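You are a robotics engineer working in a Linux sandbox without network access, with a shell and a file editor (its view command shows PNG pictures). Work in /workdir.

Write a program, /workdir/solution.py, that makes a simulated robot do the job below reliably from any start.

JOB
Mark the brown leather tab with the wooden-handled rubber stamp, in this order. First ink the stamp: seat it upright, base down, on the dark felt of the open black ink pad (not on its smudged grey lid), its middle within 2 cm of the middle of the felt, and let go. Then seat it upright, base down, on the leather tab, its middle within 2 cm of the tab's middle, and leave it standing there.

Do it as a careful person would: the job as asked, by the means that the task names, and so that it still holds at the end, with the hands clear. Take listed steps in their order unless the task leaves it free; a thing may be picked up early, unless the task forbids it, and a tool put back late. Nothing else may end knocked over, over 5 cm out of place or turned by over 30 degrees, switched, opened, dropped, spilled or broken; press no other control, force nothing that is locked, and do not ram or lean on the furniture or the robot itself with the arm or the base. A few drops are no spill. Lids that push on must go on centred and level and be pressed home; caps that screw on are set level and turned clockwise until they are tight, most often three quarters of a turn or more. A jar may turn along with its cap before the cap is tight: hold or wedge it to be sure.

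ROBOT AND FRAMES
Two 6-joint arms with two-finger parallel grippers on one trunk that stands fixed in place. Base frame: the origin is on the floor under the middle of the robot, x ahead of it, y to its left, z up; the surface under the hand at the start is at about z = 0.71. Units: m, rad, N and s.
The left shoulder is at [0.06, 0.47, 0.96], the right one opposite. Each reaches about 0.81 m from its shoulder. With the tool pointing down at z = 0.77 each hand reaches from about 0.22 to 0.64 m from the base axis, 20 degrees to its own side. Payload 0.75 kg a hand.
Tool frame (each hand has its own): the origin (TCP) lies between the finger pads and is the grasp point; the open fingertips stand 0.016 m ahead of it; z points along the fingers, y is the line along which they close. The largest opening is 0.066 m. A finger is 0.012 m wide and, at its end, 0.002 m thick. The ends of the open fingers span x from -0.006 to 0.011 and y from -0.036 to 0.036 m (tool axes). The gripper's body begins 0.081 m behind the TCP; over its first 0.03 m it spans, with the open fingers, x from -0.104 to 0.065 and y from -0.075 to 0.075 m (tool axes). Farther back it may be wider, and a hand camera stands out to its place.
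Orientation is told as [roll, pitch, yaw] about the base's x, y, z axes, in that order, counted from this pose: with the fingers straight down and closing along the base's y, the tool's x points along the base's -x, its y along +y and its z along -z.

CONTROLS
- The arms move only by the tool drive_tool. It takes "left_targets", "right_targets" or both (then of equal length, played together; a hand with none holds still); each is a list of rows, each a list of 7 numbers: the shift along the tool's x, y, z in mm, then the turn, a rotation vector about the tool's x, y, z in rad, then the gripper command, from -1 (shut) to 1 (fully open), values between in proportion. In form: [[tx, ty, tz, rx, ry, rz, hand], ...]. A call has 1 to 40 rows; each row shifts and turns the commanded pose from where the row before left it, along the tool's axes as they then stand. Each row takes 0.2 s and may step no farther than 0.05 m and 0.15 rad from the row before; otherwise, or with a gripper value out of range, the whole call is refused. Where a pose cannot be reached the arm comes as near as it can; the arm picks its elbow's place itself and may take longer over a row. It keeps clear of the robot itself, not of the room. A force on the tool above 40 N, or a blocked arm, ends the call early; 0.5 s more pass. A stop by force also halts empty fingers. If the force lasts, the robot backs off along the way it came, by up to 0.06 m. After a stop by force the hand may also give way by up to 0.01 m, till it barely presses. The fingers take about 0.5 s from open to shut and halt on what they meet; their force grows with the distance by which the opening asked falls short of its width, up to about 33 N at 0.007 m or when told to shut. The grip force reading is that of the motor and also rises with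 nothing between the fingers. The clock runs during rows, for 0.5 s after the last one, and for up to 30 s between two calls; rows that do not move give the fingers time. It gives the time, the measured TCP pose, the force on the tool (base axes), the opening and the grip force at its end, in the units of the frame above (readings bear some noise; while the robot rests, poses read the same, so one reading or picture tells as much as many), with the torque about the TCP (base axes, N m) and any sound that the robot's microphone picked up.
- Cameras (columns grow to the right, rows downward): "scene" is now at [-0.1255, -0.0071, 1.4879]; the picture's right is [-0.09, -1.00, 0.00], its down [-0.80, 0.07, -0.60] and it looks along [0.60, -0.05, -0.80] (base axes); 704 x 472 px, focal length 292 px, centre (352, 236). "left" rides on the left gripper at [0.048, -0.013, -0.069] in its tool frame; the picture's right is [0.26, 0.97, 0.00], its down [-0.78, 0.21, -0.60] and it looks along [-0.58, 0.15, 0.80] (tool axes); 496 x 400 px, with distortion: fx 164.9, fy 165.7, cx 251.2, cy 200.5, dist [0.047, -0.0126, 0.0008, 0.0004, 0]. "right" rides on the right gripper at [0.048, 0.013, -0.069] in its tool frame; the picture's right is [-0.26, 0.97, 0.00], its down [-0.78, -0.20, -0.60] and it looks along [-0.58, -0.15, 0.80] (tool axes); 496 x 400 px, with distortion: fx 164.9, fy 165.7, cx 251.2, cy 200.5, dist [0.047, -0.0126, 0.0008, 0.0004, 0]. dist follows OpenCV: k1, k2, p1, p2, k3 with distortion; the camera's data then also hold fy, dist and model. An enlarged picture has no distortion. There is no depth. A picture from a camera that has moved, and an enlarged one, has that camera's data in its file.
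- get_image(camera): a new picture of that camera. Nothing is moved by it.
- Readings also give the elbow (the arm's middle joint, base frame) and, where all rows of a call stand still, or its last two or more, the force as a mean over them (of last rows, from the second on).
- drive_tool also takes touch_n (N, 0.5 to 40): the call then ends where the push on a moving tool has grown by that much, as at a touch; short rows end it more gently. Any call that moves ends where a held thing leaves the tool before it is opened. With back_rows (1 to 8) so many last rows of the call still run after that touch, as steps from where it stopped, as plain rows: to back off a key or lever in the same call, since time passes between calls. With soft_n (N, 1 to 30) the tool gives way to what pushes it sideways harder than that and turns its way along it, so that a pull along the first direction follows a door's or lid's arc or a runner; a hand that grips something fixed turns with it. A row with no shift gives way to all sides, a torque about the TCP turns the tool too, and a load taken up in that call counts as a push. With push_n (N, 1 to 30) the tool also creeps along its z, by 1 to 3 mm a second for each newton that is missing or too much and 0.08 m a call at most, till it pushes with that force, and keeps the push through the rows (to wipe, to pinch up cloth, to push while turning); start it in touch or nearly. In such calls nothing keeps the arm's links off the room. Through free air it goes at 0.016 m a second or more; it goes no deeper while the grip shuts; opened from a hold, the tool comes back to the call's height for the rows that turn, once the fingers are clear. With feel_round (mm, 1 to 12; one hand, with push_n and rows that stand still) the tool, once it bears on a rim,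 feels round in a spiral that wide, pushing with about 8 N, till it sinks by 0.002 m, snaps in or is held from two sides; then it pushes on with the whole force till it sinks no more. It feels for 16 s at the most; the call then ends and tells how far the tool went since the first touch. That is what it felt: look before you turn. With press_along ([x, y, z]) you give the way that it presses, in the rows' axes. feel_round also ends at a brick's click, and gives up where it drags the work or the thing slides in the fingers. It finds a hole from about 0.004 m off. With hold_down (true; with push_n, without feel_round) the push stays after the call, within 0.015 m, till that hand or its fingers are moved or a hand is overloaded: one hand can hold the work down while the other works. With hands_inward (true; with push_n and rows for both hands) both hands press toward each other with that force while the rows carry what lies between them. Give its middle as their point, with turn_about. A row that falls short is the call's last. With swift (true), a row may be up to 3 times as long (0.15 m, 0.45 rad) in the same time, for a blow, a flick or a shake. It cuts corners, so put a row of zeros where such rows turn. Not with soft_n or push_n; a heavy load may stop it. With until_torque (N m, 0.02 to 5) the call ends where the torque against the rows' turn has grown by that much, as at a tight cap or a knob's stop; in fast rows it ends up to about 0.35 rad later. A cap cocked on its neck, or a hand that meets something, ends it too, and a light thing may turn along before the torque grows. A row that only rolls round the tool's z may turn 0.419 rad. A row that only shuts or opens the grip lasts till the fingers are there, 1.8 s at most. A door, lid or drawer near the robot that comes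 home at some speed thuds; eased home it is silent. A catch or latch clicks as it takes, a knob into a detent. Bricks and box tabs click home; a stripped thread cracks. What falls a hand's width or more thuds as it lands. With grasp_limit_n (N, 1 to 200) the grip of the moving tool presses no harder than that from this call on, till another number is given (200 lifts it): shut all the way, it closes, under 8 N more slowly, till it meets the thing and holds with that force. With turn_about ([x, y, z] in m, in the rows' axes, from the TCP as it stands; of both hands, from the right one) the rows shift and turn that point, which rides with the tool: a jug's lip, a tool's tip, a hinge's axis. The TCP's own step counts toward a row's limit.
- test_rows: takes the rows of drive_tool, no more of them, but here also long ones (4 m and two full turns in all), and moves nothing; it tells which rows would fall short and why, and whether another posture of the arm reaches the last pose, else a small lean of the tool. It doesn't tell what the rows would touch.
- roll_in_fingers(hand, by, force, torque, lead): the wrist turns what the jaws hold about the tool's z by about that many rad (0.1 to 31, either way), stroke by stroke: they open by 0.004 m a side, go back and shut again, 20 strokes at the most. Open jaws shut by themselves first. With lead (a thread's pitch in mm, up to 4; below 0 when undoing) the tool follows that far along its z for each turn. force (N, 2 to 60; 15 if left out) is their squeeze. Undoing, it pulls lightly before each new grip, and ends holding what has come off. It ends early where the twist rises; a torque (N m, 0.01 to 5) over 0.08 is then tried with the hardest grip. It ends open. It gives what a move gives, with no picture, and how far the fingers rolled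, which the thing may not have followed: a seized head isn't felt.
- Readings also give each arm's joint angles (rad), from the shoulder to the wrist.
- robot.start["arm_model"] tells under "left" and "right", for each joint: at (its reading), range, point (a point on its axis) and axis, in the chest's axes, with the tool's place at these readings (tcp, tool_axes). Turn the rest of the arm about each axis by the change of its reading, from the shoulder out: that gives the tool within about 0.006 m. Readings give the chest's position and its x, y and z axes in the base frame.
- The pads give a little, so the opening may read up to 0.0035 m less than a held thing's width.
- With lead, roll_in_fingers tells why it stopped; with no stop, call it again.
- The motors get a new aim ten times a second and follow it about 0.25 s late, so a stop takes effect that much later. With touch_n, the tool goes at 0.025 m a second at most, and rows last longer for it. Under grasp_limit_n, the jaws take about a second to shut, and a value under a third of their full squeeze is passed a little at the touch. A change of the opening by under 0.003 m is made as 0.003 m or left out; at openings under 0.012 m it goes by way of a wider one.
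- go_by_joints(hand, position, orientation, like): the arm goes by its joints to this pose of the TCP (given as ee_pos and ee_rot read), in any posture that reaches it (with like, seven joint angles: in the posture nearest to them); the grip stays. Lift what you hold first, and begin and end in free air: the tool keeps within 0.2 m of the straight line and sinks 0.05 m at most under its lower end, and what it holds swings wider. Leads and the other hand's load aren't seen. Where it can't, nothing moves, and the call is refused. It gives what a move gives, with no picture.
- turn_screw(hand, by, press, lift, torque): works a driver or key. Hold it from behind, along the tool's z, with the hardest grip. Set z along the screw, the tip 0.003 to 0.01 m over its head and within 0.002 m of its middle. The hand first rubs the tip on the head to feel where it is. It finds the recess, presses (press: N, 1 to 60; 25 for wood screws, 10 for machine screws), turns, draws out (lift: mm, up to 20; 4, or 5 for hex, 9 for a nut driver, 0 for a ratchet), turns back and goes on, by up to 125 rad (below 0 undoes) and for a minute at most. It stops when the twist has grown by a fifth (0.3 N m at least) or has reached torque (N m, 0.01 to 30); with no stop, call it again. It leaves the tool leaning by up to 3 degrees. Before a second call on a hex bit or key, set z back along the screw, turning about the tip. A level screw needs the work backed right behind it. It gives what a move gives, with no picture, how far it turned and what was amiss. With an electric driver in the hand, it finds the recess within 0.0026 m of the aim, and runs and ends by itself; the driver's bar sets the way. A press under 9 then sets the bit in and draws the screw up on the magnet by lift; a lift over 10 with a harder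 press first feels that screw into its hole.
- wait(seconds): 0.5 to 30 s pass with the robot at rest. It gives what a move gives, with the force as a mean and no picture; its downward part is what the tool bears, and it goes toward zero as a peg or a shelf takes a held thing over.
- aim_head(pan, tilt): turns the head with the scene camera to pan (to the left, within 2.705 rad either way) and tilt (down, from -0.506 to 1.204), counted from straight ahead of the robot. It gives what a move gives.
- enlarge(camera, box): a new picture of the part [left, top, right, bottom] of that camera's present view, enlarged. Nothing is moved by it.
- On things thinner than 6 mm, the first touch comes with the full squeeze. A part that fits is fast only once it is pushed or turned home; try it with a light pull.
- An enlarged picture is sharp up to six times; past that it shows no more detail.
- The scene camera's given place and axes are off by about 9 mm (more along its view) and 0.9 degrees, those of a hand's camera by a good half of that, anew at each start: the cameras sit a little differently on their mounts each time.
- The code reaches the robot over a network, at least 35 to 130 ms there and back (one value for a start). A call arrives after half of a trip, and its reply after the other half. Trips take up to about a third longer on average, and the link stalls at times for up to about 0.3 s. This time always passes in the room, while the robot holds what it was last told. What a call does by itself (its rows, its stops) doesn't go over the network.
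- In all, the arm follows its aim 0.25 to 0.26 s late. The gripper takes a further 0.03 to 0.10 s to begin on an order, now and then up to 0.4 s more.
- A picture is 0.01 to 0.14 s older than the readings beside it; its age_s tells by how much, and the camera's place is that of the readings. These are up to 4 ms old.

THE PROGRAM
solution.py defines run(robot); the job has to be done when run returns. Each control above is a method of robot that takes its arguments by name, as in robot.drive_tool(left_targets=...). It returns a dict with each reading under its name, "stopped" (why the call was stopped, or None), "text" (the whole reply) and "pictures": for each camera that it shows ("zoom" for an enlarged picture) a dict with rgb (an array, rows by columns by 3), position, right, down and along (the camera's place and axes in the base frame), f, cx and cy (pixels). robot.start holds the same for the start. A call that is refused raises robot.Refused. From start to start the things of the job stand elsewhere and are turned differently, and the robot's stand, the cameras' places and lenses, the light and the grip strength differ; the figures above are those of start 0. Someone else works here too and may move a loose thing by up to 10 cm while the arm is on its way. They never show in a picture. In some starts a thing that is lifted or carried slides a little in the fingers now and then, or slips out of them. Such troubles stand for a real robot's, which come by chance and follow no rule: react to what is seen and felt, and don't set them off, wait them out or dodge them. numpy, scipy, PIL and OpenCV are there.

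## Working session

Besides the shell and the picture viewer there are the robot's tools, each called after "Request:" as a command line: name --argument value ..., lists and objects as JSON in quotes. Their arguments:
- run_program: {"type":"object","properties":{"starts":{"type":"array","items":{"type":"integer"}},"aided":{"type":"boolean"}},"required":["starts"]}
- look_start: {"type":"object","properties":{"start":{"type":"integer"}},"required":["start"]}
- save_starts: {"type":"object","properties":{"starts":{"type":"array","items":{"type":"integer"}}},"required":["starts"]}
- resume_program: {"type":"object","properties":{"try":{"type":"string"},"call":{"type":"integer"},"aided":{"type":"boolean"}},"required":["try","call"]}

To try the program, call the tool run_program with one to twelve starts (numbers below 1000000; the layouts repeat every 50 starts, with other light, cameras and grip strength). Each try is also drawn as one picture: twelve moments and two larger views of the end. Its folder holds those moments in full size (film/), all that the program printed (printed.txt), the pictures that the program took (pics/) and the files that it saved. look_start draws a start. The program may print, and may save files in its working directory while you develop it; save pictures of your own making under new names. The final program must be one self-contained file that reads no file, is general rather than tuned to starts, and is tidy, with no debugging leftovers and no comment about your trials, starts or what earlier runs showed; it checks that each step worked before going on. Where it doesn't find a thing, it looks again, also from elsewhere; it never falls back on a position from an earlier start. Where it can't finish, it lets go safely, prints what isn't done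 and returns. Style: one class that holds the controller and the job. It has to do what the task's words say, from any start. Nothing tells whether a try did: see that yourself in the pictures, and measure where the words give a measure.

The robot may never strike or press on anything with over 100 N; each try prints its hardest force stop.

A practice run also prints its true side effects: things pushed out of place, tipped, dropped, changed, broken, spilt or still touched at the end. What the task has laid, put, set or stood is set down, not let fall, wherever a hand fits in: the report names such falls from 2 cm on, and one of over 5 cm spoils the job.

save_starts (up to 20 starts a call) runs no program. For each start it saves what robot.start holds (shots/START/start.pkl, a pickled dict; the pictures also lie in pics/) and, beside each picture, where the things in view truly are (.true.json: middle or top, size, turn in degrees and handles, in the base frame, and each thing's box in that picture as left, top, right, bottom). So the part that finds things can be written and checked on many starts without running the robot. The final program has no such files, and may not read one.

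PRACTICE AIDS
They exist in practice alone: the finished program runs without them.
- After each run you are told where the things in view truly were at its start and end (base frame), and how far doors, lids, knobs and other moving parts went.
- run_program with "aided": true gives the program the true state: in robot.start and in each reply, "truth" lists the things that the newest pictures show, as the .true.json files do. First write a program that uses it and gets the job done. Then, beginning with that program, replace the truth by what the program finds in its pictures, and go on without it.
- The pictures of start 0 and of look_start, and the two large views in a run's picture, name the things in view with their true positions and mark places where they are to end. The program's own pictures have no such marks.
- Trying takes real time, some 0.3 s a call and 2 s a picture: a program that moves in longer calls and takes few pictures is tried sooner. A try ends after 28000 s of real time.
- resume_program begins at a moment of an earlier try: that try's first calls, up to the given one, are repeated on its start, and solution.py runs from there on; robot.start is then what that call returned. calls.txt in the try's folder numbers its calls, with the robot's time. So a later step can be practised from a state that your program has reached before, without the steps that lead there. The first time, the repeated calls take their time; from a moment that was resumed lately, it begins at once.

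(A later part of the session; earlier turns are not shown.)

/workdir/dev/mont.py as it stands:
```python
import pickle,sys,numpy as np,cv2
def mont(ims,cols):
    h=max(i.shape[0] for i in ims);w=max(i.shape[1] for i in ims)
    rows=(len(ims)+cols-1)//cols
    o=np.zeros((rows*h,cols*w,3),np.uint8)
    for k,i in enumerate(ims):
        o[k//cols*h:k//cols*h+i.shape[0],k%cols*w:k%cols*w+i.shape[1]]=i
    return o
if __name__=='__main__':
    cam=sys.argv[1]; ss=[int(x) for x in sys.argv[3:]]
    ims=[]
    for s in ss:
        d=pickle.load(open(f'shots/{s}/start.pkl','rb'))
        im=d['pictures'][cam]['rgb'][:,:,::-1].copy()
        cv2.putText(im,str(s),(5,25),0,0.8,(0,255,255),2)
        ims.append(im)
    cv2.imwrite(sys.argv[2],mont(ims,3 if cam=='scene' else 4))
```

View /workdir/dev/m1.png

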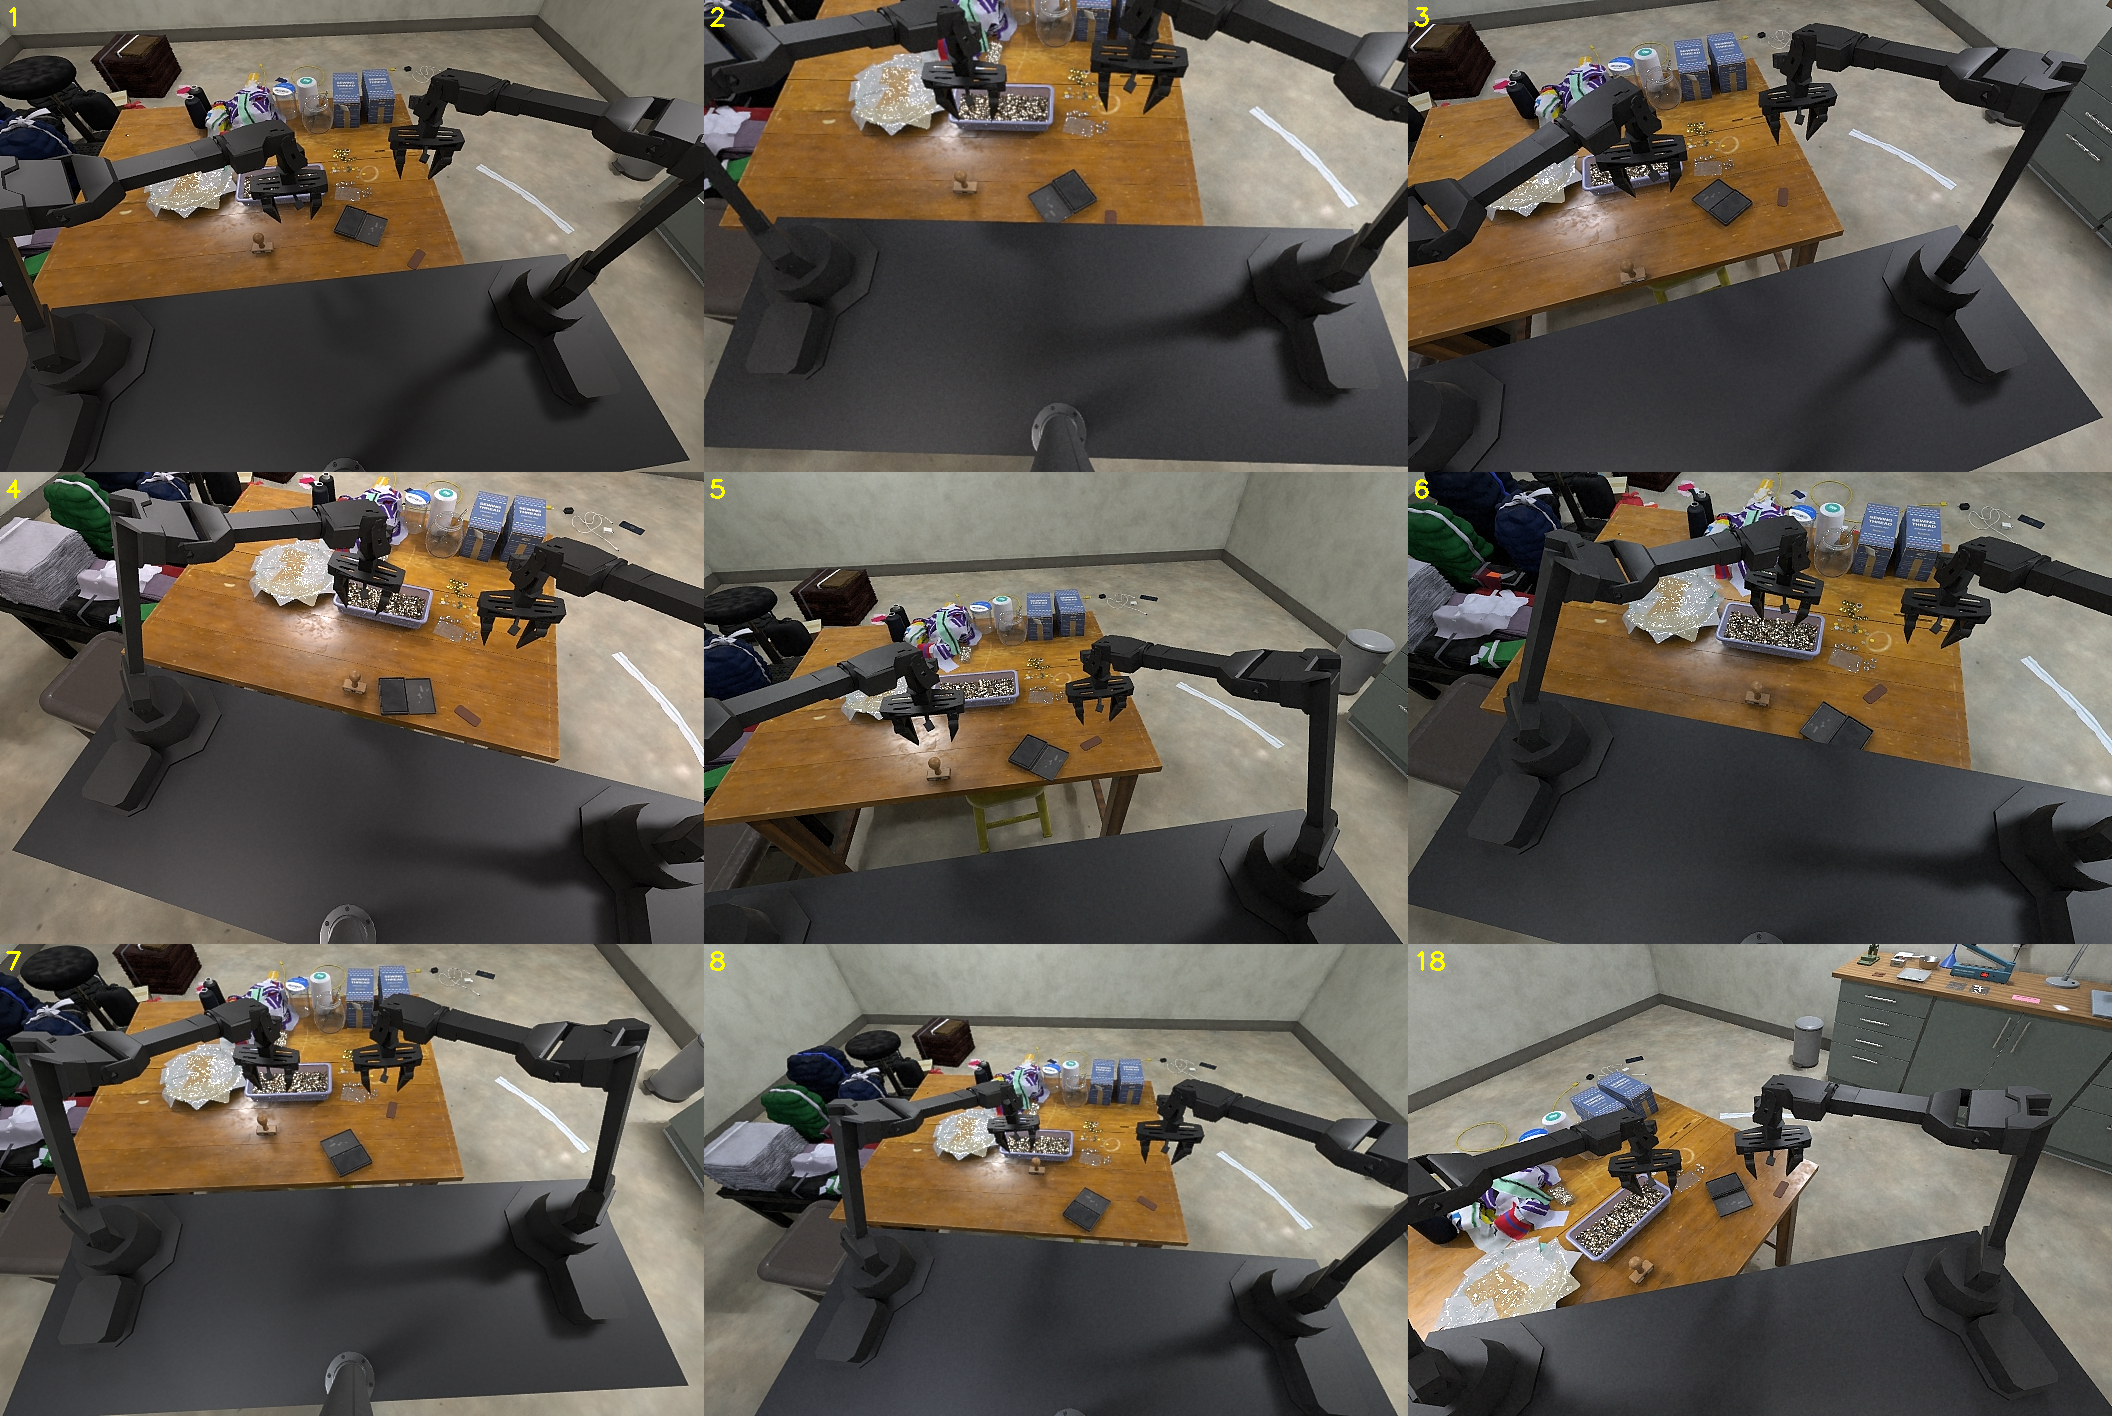

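View /workdir/dev/m2.png

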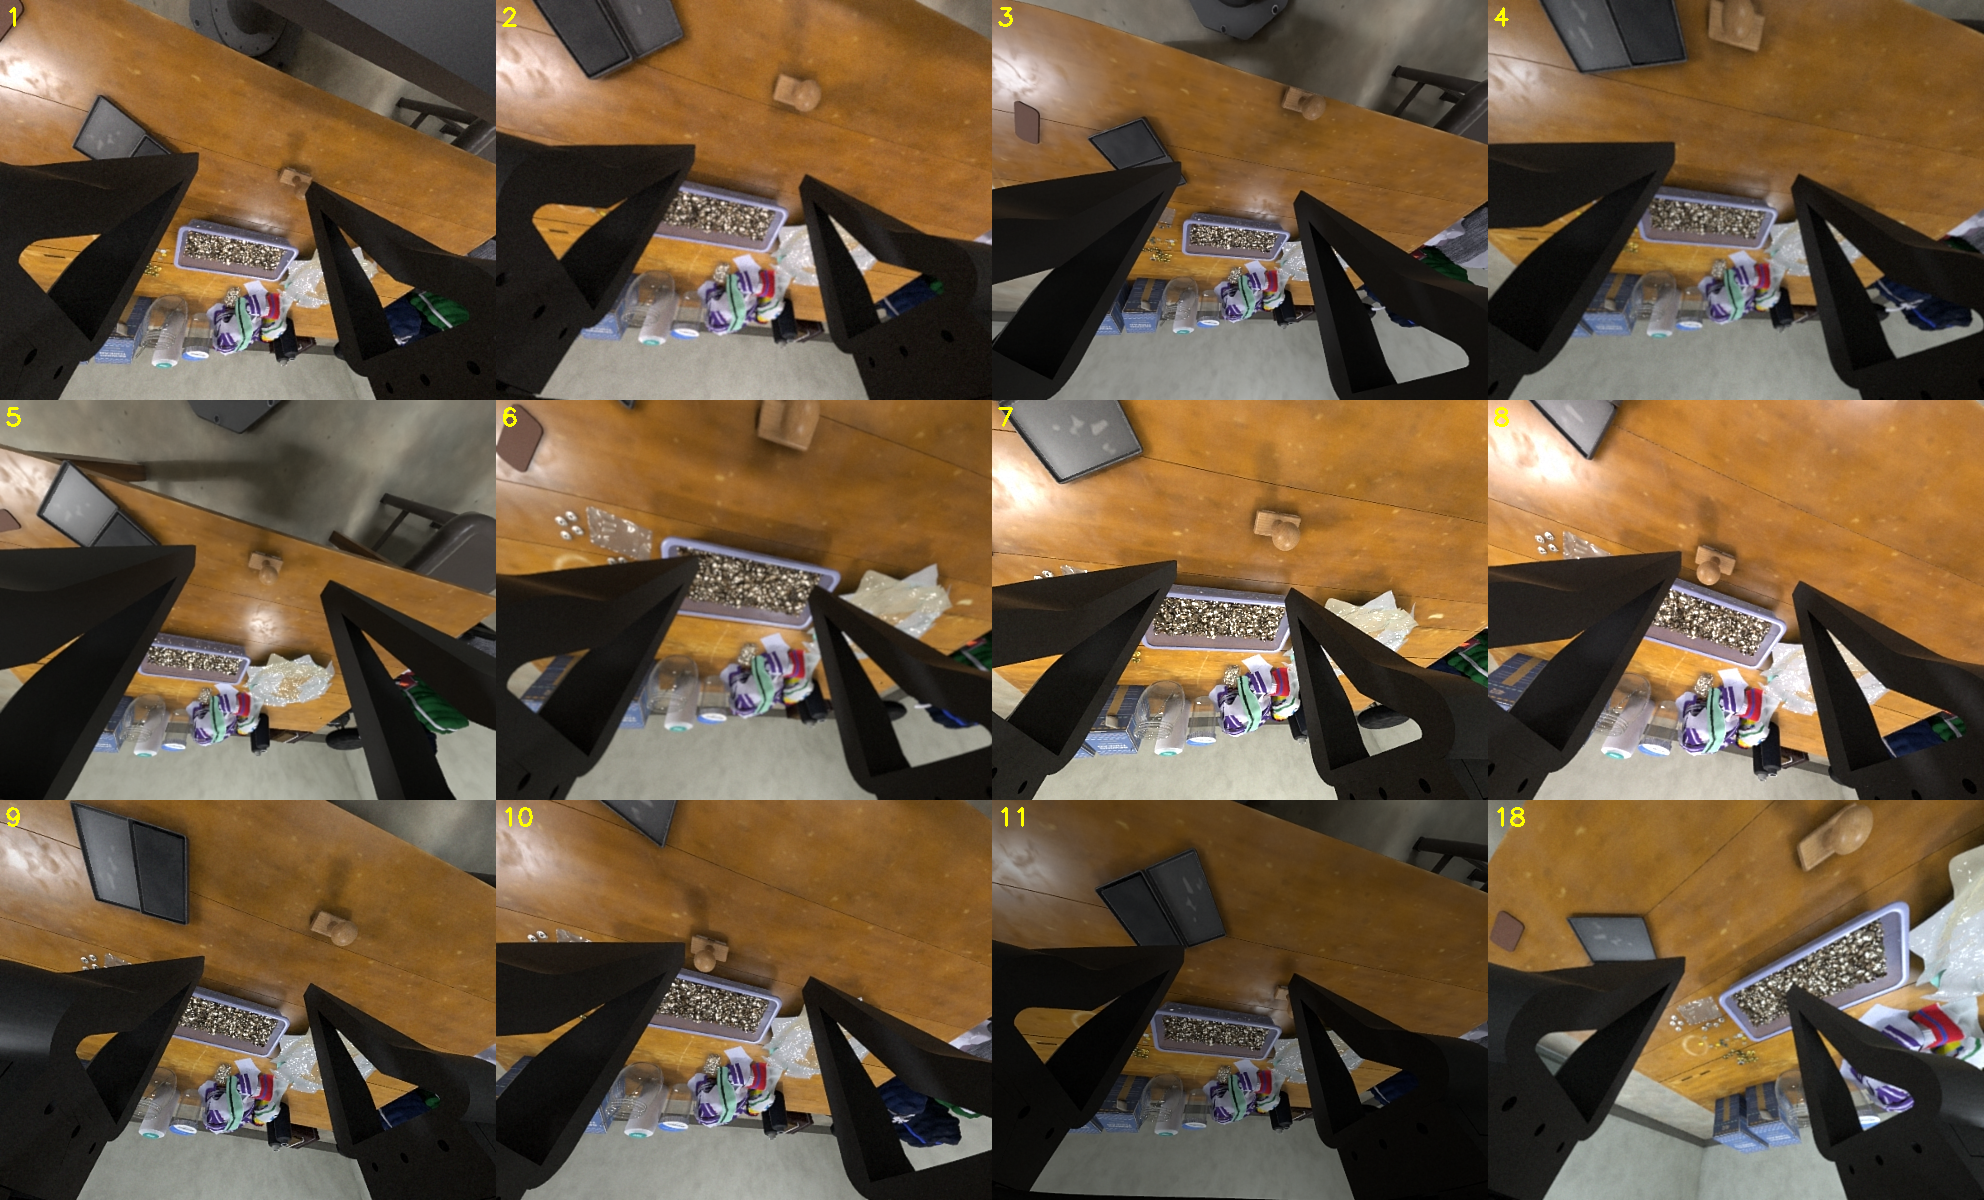

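```bash
cd /workdir; python3 -c "import torch" ; python3 -c "import sklearn"; python3 -c "import cv2,scipy,numpy;print(cv2.__version__,scipy.__version__,numpy.__version__)"; pip list 2>/dev/null | head -40; which gcc g++; free -g
cat > solution.py <<'E'
import numpy as np, pickle, os
from scipy.spatial.transform import Rotation as Rot
R0=np.diag([-1.,1,-1])
def pose(r,h): return np.array(r[h+'_ee_pos']), Rot.from_euler('xyz',r[h+'_ee_rot']).as_matrix()@R0
def rows(p,R,p1,R1,g,step=0.03,turn=0.12):
    rv=Rot.from_matrix(R.T@R1).as_rotvec()
    n=int(max(1,np.ceil(np.linalg.norm(p1-p)/step),np.ceil(np.linalg.norm(rv)/turn)))
    out=[]
    for i in range(n):
        Ri=R@Rot.from_rotvec(rv*i/n).as_matrix()
        out.append([*(Ri.T@(p1-p)/n*1000),*(rv/n),g])
    return [[float(v) for v in r] for r in out]
def proj(c,P):
    d=np.array(P)-c['position']; z=d@c['along']
    return c['cx']+c['f']*(d@c['right'])/z, c['cy']+c['f']*(d@c['down'])/z
def run(robot):
    print(os.getcwd(), [a for a in dir(robot) if not a.startswith('_')])
    log=[]
    def keep(tag,r):
        log.append((tag,r)); return r
    r=keep('start',robot.start)
    T={t['name']+('_top' if 'top' in t else ''):t for t in r['truth']}
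    print(type(r['truth']), list(T))
    sc=r['pictures']['scene']
    for n in ('rubber stamp','ink pad','leather tab'):
        u,v=proj(sc,T[n]['centre'])
        z=keep(n,robot.enlarge(camera='scene',box=[int(u-45),int(v-35),int(u+45),int(v+35)]))
        print(z['text']); print(z.keys(), {k:(v.shape if k=='rgb' else v) for k,v in z['pictures']['zoom'].items()})
    h='left'
    p,R=pose(r,h)
    s=np.array(T['rubber stamp']['handles'][0])
    def go(p1,R1,g,tag,**kw):
        nonlocal p,R
        r=keep(tag,robot.drive_tool(**{h+'_targets':rows(p,R,p1,R1,g)},**kw))
        p,R=p1,R1
        print(tag,'cmd',p1.round(4),'got',r[h+'_ee_pos'],r[h+'_ee_rot'],r[h+'_wrist_force'],r[h+'_opening'],r[h+'_gripper_force'],r['stopped'],r['t'],list(r['pictures']))
        return r
    for dz in (0.12,0.07,0.035):
        r=go(s+[0,0,dz],R0,1,'hover')
        r=keep('img',robot.get_image(camera=h))
        r=keep('zoom',robot.enlarge(camera=h,box=[150,0,350,200]))
    print(r['text'])
    r=go(p,R,1,'still'); r=go(p,R,1,'still')
    print(r['text'])
    for i in range(4): r=go(p+[0.002,0,0],R,1,'dx')
    for i in range(4): r=go(p-[0.002,0,0],R,1,'dx')
    r=go(s+[0,0,0.0],R0,1,'down')
    r=keep('img',robot.get_image(camera=h))
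    u,v=proj(sc,T['rubber stamp']['centre'])
    keep('z',robot.enlarge(camera='scene',box=[int(u-45),int(v-45),int(u+45),int(v+25)]))
    r=go(p,R,-1,'shut')
    r=keep('img',robot.get_image(camera=h))
    r=go(p+[0,0,0.04],R,-1,'lift')
    r=keep('img',robot.get_image(camera=h))
    print([t for t in r['truth'] if 'stamp' in t['name']])
    r=go(p-[0,0,0.05],R,-1,'down',touch_n=4)
    print(r['text'])
    r=go(p,R,1,'open')
    r=go(p+[0,0,0.08],R,1,'up')
    pickle.dump(log,open('log.pkl','wb'))
E
```

```text
4.12.0 1.16.1 2.3.5
               total        used        free      shared  buff/cache   available
Mem:               3           0           3           0           0           3
Swap:              0           0           0Traceback (most recent call last):
  File "<string>", line 1, in <module>
    import torch
ModuleNotFoundError: No module named 'torch'
Traceback (most recent call last):
  File "<string>", line 1, in <module>
    import sklearn
ModuleNotFoundError: No module named 'sklearn'
which: no gcc in (/usr/local/sbin:/usr/local/bin:/usr/sbin:/usr/bin:/sbin:/bin)
which: no g++ in (/usr/local/sbin:/usr/local/bin:/usr/sbin:/usr/bin:/sbin:/bin)
```

Request:
run_program --starts '[1]' --aided true

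```text
start 1: the program ran to its end; ended at 22 s after 32 calls; force stops 0; side effects: bundle stamp tipped; picture: runs/003_start1/film.png
truly, at the start (base frame, m): rubber stamp middle [0.356, 0.182, 0.749], turned -90.0 degrees; ink pad top [0.421, -0.088, 0.724], turned 152.0 degrees; middle of the leather tab top [0.269, -0.265, 0.713], turned -132.0 degrees; leather tab middle [0.269, -0.265, 0.712], turned 138.0 degrees; ink pad middle [0.404, -0.12, 0.718], turned 152.0 degrees; snap fastener middle [0.528, -0.151, 0.712], turned -56.0 degrees; snap fastener middle [0.539, -0.168, 0.712], turned -53.0 degrees; zip bag middle [0.546, -0.091, 0.711], its own corners [[0.508, -0.129, 0.711], [0.566, -0.141, 0.711], [0.584, -0.058, 0.711], [0.525, -0.046, 0.711]], 100% lying open; snap tray middle [0.582, 0.123, 0.734], turned -90.0 degrees
truly, at the end (base frame, m): rubber stamp middle [0.305, 0.189, 0.726], turned -59.0 degrees; ink pad top [0.421, -0.088, 0.724], turned 152.0 degrees; middle of the leather tab top [0.269, -0.265, 0.713], turned -132.0 degrees; snap tray middle [0.582, 0.123, 0.734], turned -90.0 degrees; leather tab middle [0.269, -0.265, 0.712], turned 138.0 degrees; zip bag middle [0.564, 0.36, 0.741], its own corners [[0.513, 0.407, 0.749], [0.507, 0.322, 0.732], [0.611, 0.313, 0.747], [0.618, 0.398, 0.739]], 100% lying open; zip bag middle [0.587, 0.324, 0.742], its own corners [[0.593, 0.386, 0.738], [0.532, 0.354, 0.746], [0.578, 0.264, 0.739], [0.64, 0.299, 0.745]], 100% lying open; ink pad middle [0.404, -0.12, 0.718], turned 152.0 degrees; zip bag middle [0.526, 0.423, 0.741], its own corners [[0.582, 0.434, 0.737], [0.532, 0.482, 0.746], [0.47, 0.414, 0.746], [0.524, 0.369, 0.746]], 100% lying open; zip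 bag middle [0.552, 0.426, 0.742], its own corners [[0.542, 0.364, 0.743], [0.605, 0.392, 0.744], [0.563, 0.486, 0.741], [0.501, 0.453, 0.751]], 100% lying open; snap fastener middle [0.528, -0.151, 0.712], turned -56.0 degrees; zip bag middle [0.644, 0.325, 0.741], its own corners [[0.689, 0.363, 0.734], [0.62, 0.378, 0.739], [0.601, 0.29, 0.749], [0.671, 0.277, 0.753]], 100% lying open; bag wad middle [0.604, 0.386, 0.726], turned -93.0 degrees; snap fastener middle [0.561, -0.17, 0.712], turned -86.0 degrees; zip bag middle [0.648, 0.367, 0.74], its own corners [[0.584, 0.391, 0.744], [0.598, 0.322, 0.743], [0.707, 0.343, 0.737], [0.692, 0.41, 0.752]], 100% lying open; zip bag middle [0.546, -0.091, 0.711], its own corners [[0.508, -0.129, 0.711], [0.566, -0.141, 0.711], [0.584, -0.058, 0.711], [0.525, -0.046, 0.711]], 100% lying open
] 0.066 0.1 None 10.4 []
dx cmd [0.362 0.182 0.806] got [0.362, 0.1801, 0.8095] [-0.012, -0.003, -0.004] [-5.1, 5.1, 3.0] 0.066 0.1 None 11.3 []
dx cmd [0.36  0.182 0.806] got [0.362, 0.1801, 0.8095] [-0.012, -0.003, -0.004] [1.9, -1.4, 2.1] 0.066 0.0 None 12.1 []
dx cmd [0.358 0.182 0.806] got [0.3602, 0.1809, 0.8086] [-0.01, 0.0, -0.003] [6.4, -4.9, 3.1] 0.066 0.0 None 13.0 []
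dx cmd [0.356 0.182 0.806] got [0.3579, 0.1807, 0.8072] [-0.007, 0.003, -0.002] [8.2, -6.1, 0.9] 0.066 0.0 None 13.8 []
down cmd [0.356 0.182 0.771] got [0.3592, 0.1785, 0.7795] [-0.016, -0.007, -0.002] [3.1, -2.0, 5.6] 0.066 0.1 None 14.9 []
shut cmd [0.356 0.182 0.771] got [0.359, 0.1785, 0.7786] [-0.017, -0.009, 0.0] [2.8, -1.8, 8.7] 0.03 33.1 None 16.7 []
lift cmd [0.356 0.182 0.811] got [0.3522, 0.1842, 0.7998] [0.007, 0.019, 0.0] [4.1, -5.0, -10.0] 0.03 32.5 None 17.9 []
[{'name': 'rubber stamp', 'centre': [0.348, 0.192, 0.771], 'size': [0.062, 0.032, 0.078], 'yaw': -90.0, 'tilt': 2, 'foot_top_z': [0.731, 0.811], 'handles': [[0.348, 0.191, 0.793]]}]
down cmd [0.356 0.182 0.761] got [0.3546, 0.1824, 0.8] [-0.002, 0.007, 0.0] [-2.9, 2.4, -1.4] 0.03 32.9 stopped in row 1 (left hand): the force on the tool changed by as much as was asked; the commanded pose now lies on the row's line, as far along as the tool got 19.4 []
t: 19.4
left_ee_pos: [0.3546, 0.1824, 0.8]
left_ee_rot: [-0.002, 0.007, 0.0]
left_wrist_force: [-2.9, 2.4, -1.4]
left_moment: [-0.37, -0.28, 0.04]
left_opening: 0.03
left_gripper_force: 32.9
left_joint angles: [0.77, 0.471, 0.0, 1.831, 0.01, 0.845, 0.763]
left_elbow: [0.1959, 0.338, 1.2]
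right_ee_pos: [0.3497, -0.2296, 0.9909]
right_ee_rot: [-0.004, 0.011, 0.0]
right_wrist_force: [-0.8, 0.7, -0.3]
right_moment: [-0.03, -0.07, -0.02]
right_opening: 0.066
right_gripper_force: 0.0
right_joint angles: [0.691, 0.086, 0.0, 1.696, 0.003, 1.37, 0.688]
right_elbow: [0.1262, -0.4159, 1.2541]
left joints allow a turn about the tool's z of: [3.84, -2.269]
chest position: [0.0, 0.0, 0.9601]
chest axes: [[1.0, 0.0, 0.0], [0.0, 1.0, 0.0], [0.0, 0.0, 1.0]]
head pan, tilt: [-0.126, 0.981]
stopped in row 1 (left hand): the force on the tool changed by as much as was asked; the commanded pose now lies on the row's line, as far along as the tool got
open cmd [0.356 0.182 0.761] got [0.3544, 0.1822, 0.8] [-0.003, 0.009, 0.002] [1.3, -3.1, 1.1] 0.066 0.0 None 20.5 []
up cmd [0.356 0.182 0.841] got [0.3532, 0.1834, 0.8678] [0.012, 0.026, 0.002] [-1.2, 0.7, -9.1] 0.066 0.0 None 21.8 []
```

```bash
cd /workdir; ls -R runs/003_start1 | head -80; head -c 5000 runs/003_start1/printed.txt; cat runs/003_start1/calls.txt | cut -c1-200 | head -20
```

```text
runs/003_start1:
calls.txt
film
film.png
log.pkl
pics
printed.txt
solution.py

runs/003_start1/film:
00_0s.png
01_0s.png
02_5s.png
03_5s.png
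04_10s.png
05_10s.png
06_17s.png
07_17s.png
08_22s.png
09_22s.png
10_22s.png
11_22s.png

runs/003_start1/pics:
000_left.json
000_left.png
000_right.json
000_right.png
000_scene.json
000_scene.png
001_zoom.json
001_zoom.png
002_zoom.json
002_zoom.png
003_zoom.json
003_zoom.png
005_left.json
005_left.png
006_zoom.json
006_zoom.png
008_left.json
008_left.png
009_zoom.json
009_zoom.png
012_left.json
012_left.png
013_zoom.json
013_zoom.png
026_left.json
026_left.png
027_zoom.json
027_zoom.png
030_left.json
030_left.png
032_left.json
032_left.png
/workdir/runs/003_start1 ['Refused', 'start']
<class 'list'> ['rubber stamp', 'ink pad_top', 'middle of the leather tab_top', 'leather tab', 'ink pad', 'snap fastener', 'zip bag', 'snap tray']
6.74 times; it has an f, cx and cy of its own
dict_keys(['stopped', 'text', '6.74 times; it has an f, cx and cy of its own', 'truth', 'pictures']) {'position': array([-0.1297, -0.0098,  1.4834]), 'right': array([-0.1258, -0.9921,  0.    ]), 'down': array([-0.8249,  0.1046, -0.5556]), 'along': array([ 0.5512, -0.0699, -0.8315]), 'f': 1992.4, 'cx': 931.9, 'cy': 175.3, 'age_s': 0.022, 'rgb': (472, 704, 3)}
6.74 times; it has an f, cx and cy of its own
dict_keys(['stopped', 'text', '6.74 times; it has an f, cx and cy of its own', 'truth', 'pictures']) {'position': array([-0.1297, -0.0098,  1.4834]), 'right': array([-0.1258, -0.9921,  0.    ]), 'down': array([-0.8249,  0.1046, -0.5556]), 'along': array([ 0.5512, -0.0699, -0.8315]), 'f': 1992.4, 'cx': 264.3, 'cy': 296.7, 'age_s': 0.038, 'rgb': (472, 704, 3)}
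6.74 times; it has an f, cx and cy of its own
dict_keys(['stopped', 'text', '6.74 times; it has an f, cx and cy of its own', 'truth', 'pictures']) {'position': array([-0.1297, -0.0098,  1.4834]), 'right': array([-0.1258, -0.9921,  0.    ]), 'down': array([-0.8249,  0.1046, -0.5556]), 'along': array([ 0.5512, -0.0699, -0.8315]), 'f': 1992.4, 'cx': -106.5, 'cy': 74.2, 'age_s': 0.03, 'rgb': (472, 704, 3)}
hover cmd [0.356 0.182 0.891] got [0.3531, 0.1817, 0.8829] [0.012, 0.019, -0.003] [12.9, -14.1, -2.6] 0.066 0.0 None 2.3 []
hover cmd [0.356 0.182 0.841] got [0.357, 0.178, 0.8479] [-0.017, -0.009, 0.0] [2.0, -2.4, 6.6] 0.066 0.1 None 3.7 []
hover cmd [0.356 0.182 0.806] got [0.3577, 0.1774, 0.8129] [-0.017, -0.009, 0.0] [3.9, -3.7, 5.7] 0.066 0.0 None 5.0 []
2.06 times; it has an f, cx and cy of its own
still cmd [0.356 0.182 0.806] got [0.3577, 0.1776, 0.8125] [-0.017, -0.009, 0.0] [1.7, -2.3, 5.7] 0.066 0.0 None 6.2 []
still cmd [0.356 0.182 0.806] got [0.3576, 0.1778, 0.8122] [-0.017, -0.009, 0.0] [1.1, -2.0, 6.7] 0.066 0.0 None 7.0 []
t: 7.0
left_ee_pos: [0.3576, 0.1778, 0.8122]
left_ee_rot: [-0.017, -0.009, 0.0]
left_wrist_force: [1.1, -2.0, 6.7]
left_mean force: [1.6, -2.0, 6.03]
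left_moment: [0.34, 0.22, -0.06]
left_opening: 0.066
left_gripper_force: 0.0
left_joint angles: [0.773, 0.449, 0.0, 1.822, 0.009, 0.855, 0.766]
left_elbow: [0.191, 0.342, 1.2049]
right_ee_pos: [0.3495, -0.2294, 0.9908]
right_ee_rot: [-0.004, 0.009, 0.001]
right_wrist_force: [-1.4, 0.0, -0.6]
right_mean force: [-1.08, -0.13, -0.85]
right_moment: [-0.01, -0.1, -0.01]
right_opening: 0.066
right_gripper_force: 0.1
right_joint angles: [0.691, 0.086, 0.0, 1.696, 0.003, 1.368, 0.689]
right_elbow: [0.1262, -0.4159, 1.2541]
left joints allow a turn about the tool's z of: [3.84, -2.269]
chest position: [0.0, 0.0, 0.9601]
chest axes: [[1.0, 0.0, 0.0], [0.0, 1.0, 0.0], [0.0, 0.0, 1.0]]
head pan, tilt: [-0.126, 0.981]
dx cmd [0.358 0.182 0.806] got [0.3575, 0.1791, 0.8105] [-0.014, -0.005, -0.002] [-6.2, 5.3, 4.1] 0.066 0.0 None 7.9 []
dx cmd [0.36  0.182 0.806] got [0.3582, 0.18, 0.8101] [-0.014, -0.005, -0.002] [-10.2, 8.1, 2.5] 0.066 0.0 None 8.7 []
dx cmd [0.362 0.182 0.806] got [0.3595, 0.1808, 0.8098] [-0.014, -0.003, -0.002] [-11.9, 10.3, 1.3] 0.066 0.1 None 9.6 []
dx cmd [0.364 0.182 0.806] got [0.3618, 0.1803, 0.8096] [-0.012, -0.003, -0.004] [-12.2, 10.6, 2.5] 0.066 0.1 None 10.4 []
dx cmd [0.362 0.182 0.806] got [0.362, 0.1801, 0.8095] [-0.012, -0.003, -0.004] [-5.1, 5.1, 3.0] 0.066 0.1 None 11.3 []
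dx cmd [0.36  0.182 0.806] got [0.362, 0.1801, 0.8095] [-0.012, -0.003, -0.004] [1.9, -1.4, 2.1] 0.066 0.0 None 12.1 []
dx cmd [0.358 0.182 0.806] got [0.3602, 0.1809, 0.8086] [-0.01, 0.0, -0.003] [6.4, -4.9, 3.1] 0.066 0.0 None 13.0 []
dx cmd [0.356 0.182 0.806] got [0.3579, 0.1807, 0.8072] [-0.007, 0.003, -0.002] [8.2, -6.1, 0.9] 0.066 0.0 None 13.8 []
down cmd [0.356 0.182 0.771] got [0.3592, 0.1785, 0.7795] [-0.016, -0.007, -0.002] [3.1, -2.0, 5.6] 0.066 0.1 None 14.9 []
shut cmd [0.356 0.182 0.771] got [0.359, 0.1785, 0.7786] [-0.017, -0.009, 0.0] [2.8, -1.8, 8.7] 0.03 33.1 None 16.7 []
lift cmd [0.356 0.182 0.811] got [0.3522, 0.1842, 0.7998] [0.007, 0.019, 0.0] [4.1, -5.0, -10.0] 0.03 32.5 None 17.9 []
[{'name': 'rubber stamp', 'centre': [0.348, 0.192, 0.771], 'size': [0.062, 0.032, 0.078], 'yaw': -90.0, 'tilt': 2, 'foot_top_z': [0.731, 0.811], 'handles': [[0.348, 0.191, 0.793]]}]
down cmd [0.356 0.182 0.761] got [0.3546, 0.1824, 0.8] [-0.002, 0.007, 0.0] [-2.9, 2.4, -1.4] 0.03 32.9 stopped in row 1 (left hand): the force on the tool changed by as much as was asked; the commanded pose now lies on the row's line, as far along as the tool got 19.4 []
t: 19.4
left_ee_pos: [0.3546, 0.1824, 0.8]
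left_ee_rot: [-0.002, 0.007, 0.0]
left_wrist_force: [-2.9, 2.4, -1.4]
left_moment: [-0.37, -0.28, 0.04]
left_opening: 0.03
left_gripper_force: 32.9
left_joint angles: [0.77, 0.471, 0.0, 1.831, 0.01, 0.845, 0.763]
left_elbow: [0.1959, 0.338, 1.2]
right_e1 0.1 s enlarge
2 0.3 s enlarge
3 0.4 s enlarge
4 2.3 s drive_tool
5 2.4 s get_image
6 2.6 s enlarge
7 3.7 s drive_tool
8 3.8 s get_image
9 4.0 s enlarge
10 5.0 s drive_tool
11 5.2 s get_image
12 5.3 s enlarge
13 6.2 s drive_tool
14 7.0 s drive_tool
15 7.9 s drive_tool
16 8.7 s drive_tool
17 9.6 s drive_tool
18 10.4 s drive_tool
19 11.3 s drive_tool
20 12.1 s drive_tool
```

View /workdir/runs/003_start1/film.png

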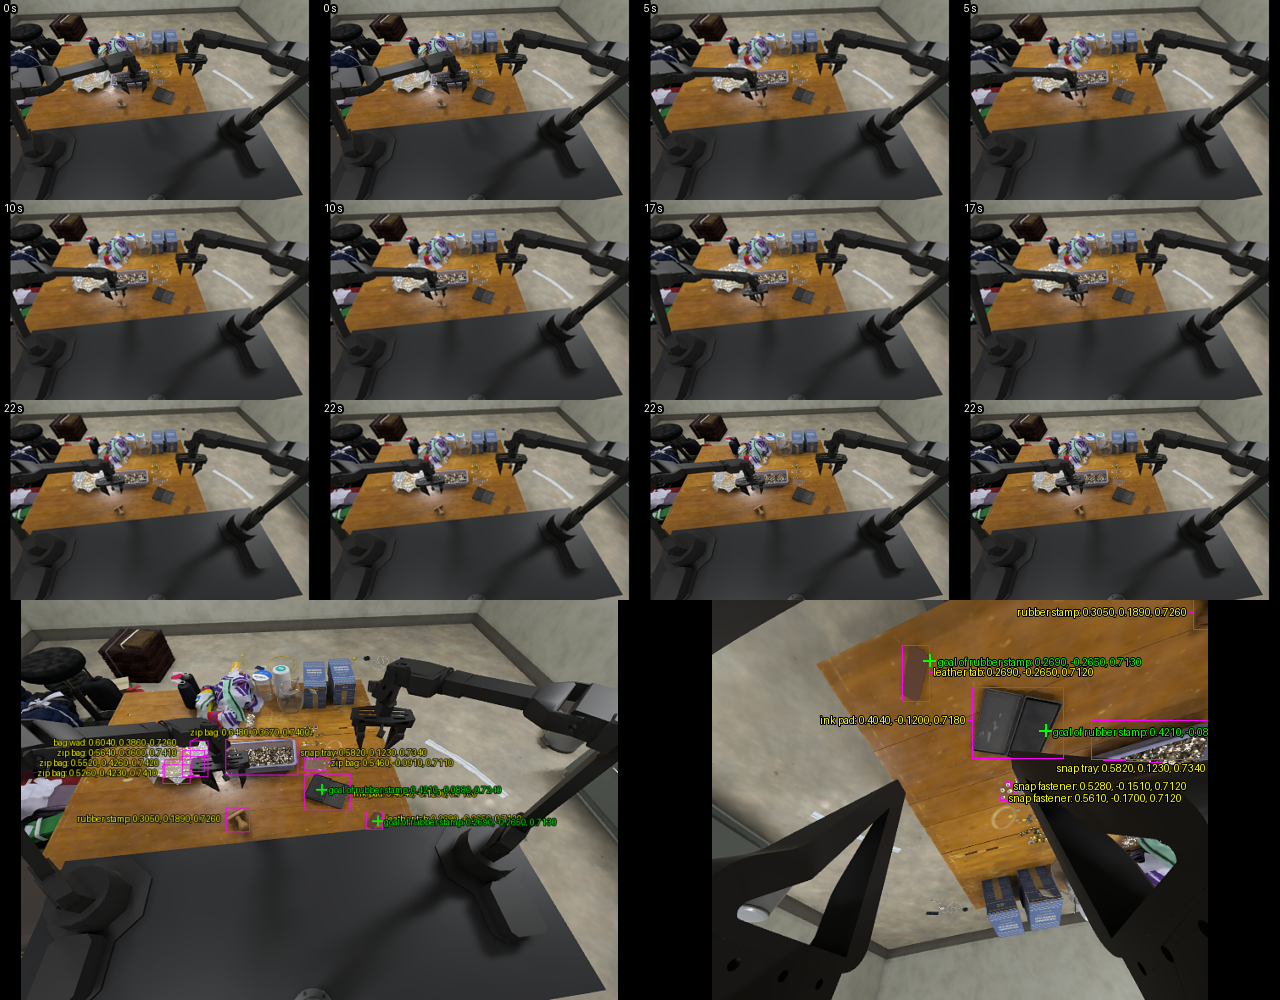

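```bash
cd /workdir; cat > dev/m.py <<'E'
import sys,cv2,numpy as np
sys.path.insert(0,'/workdir/dev')
from mont import mont
out,cols,sc=sys.argv[1],int(sys.argv[2]),float(sys.argv[3])
ims=[]
for f in sys.argv[4:]:
    im=cv2.imread(f); im=cv2.resize(im,None,fx=sc,fy=sc,interpolation=cv2.INTER_AREA)
    cv2.putText(im,f.split('/')[-1][:-4],(3,14),0,0.45,(0,255,255),1); ims.append(im)
cv2.imwrite(out,mont(ims,cols))
E
P=runs/003_start1/pics; python3 dev/m.py dev/m1.png 2 1 $P/001_zoom.png $P/002_zoom.png $P/003_zoom.png $P/027_zoom.png;  python3 dev/m.py dev/m2.png 3 1 $P/005_left.png $P/008_left.png $P/012_left.png $P/006_zoom.png $P/009_zoom.png $P/013_zoom.png $P/026_left.png $P/030_left.png $P/032_left.png
```

```text
(no output)
```

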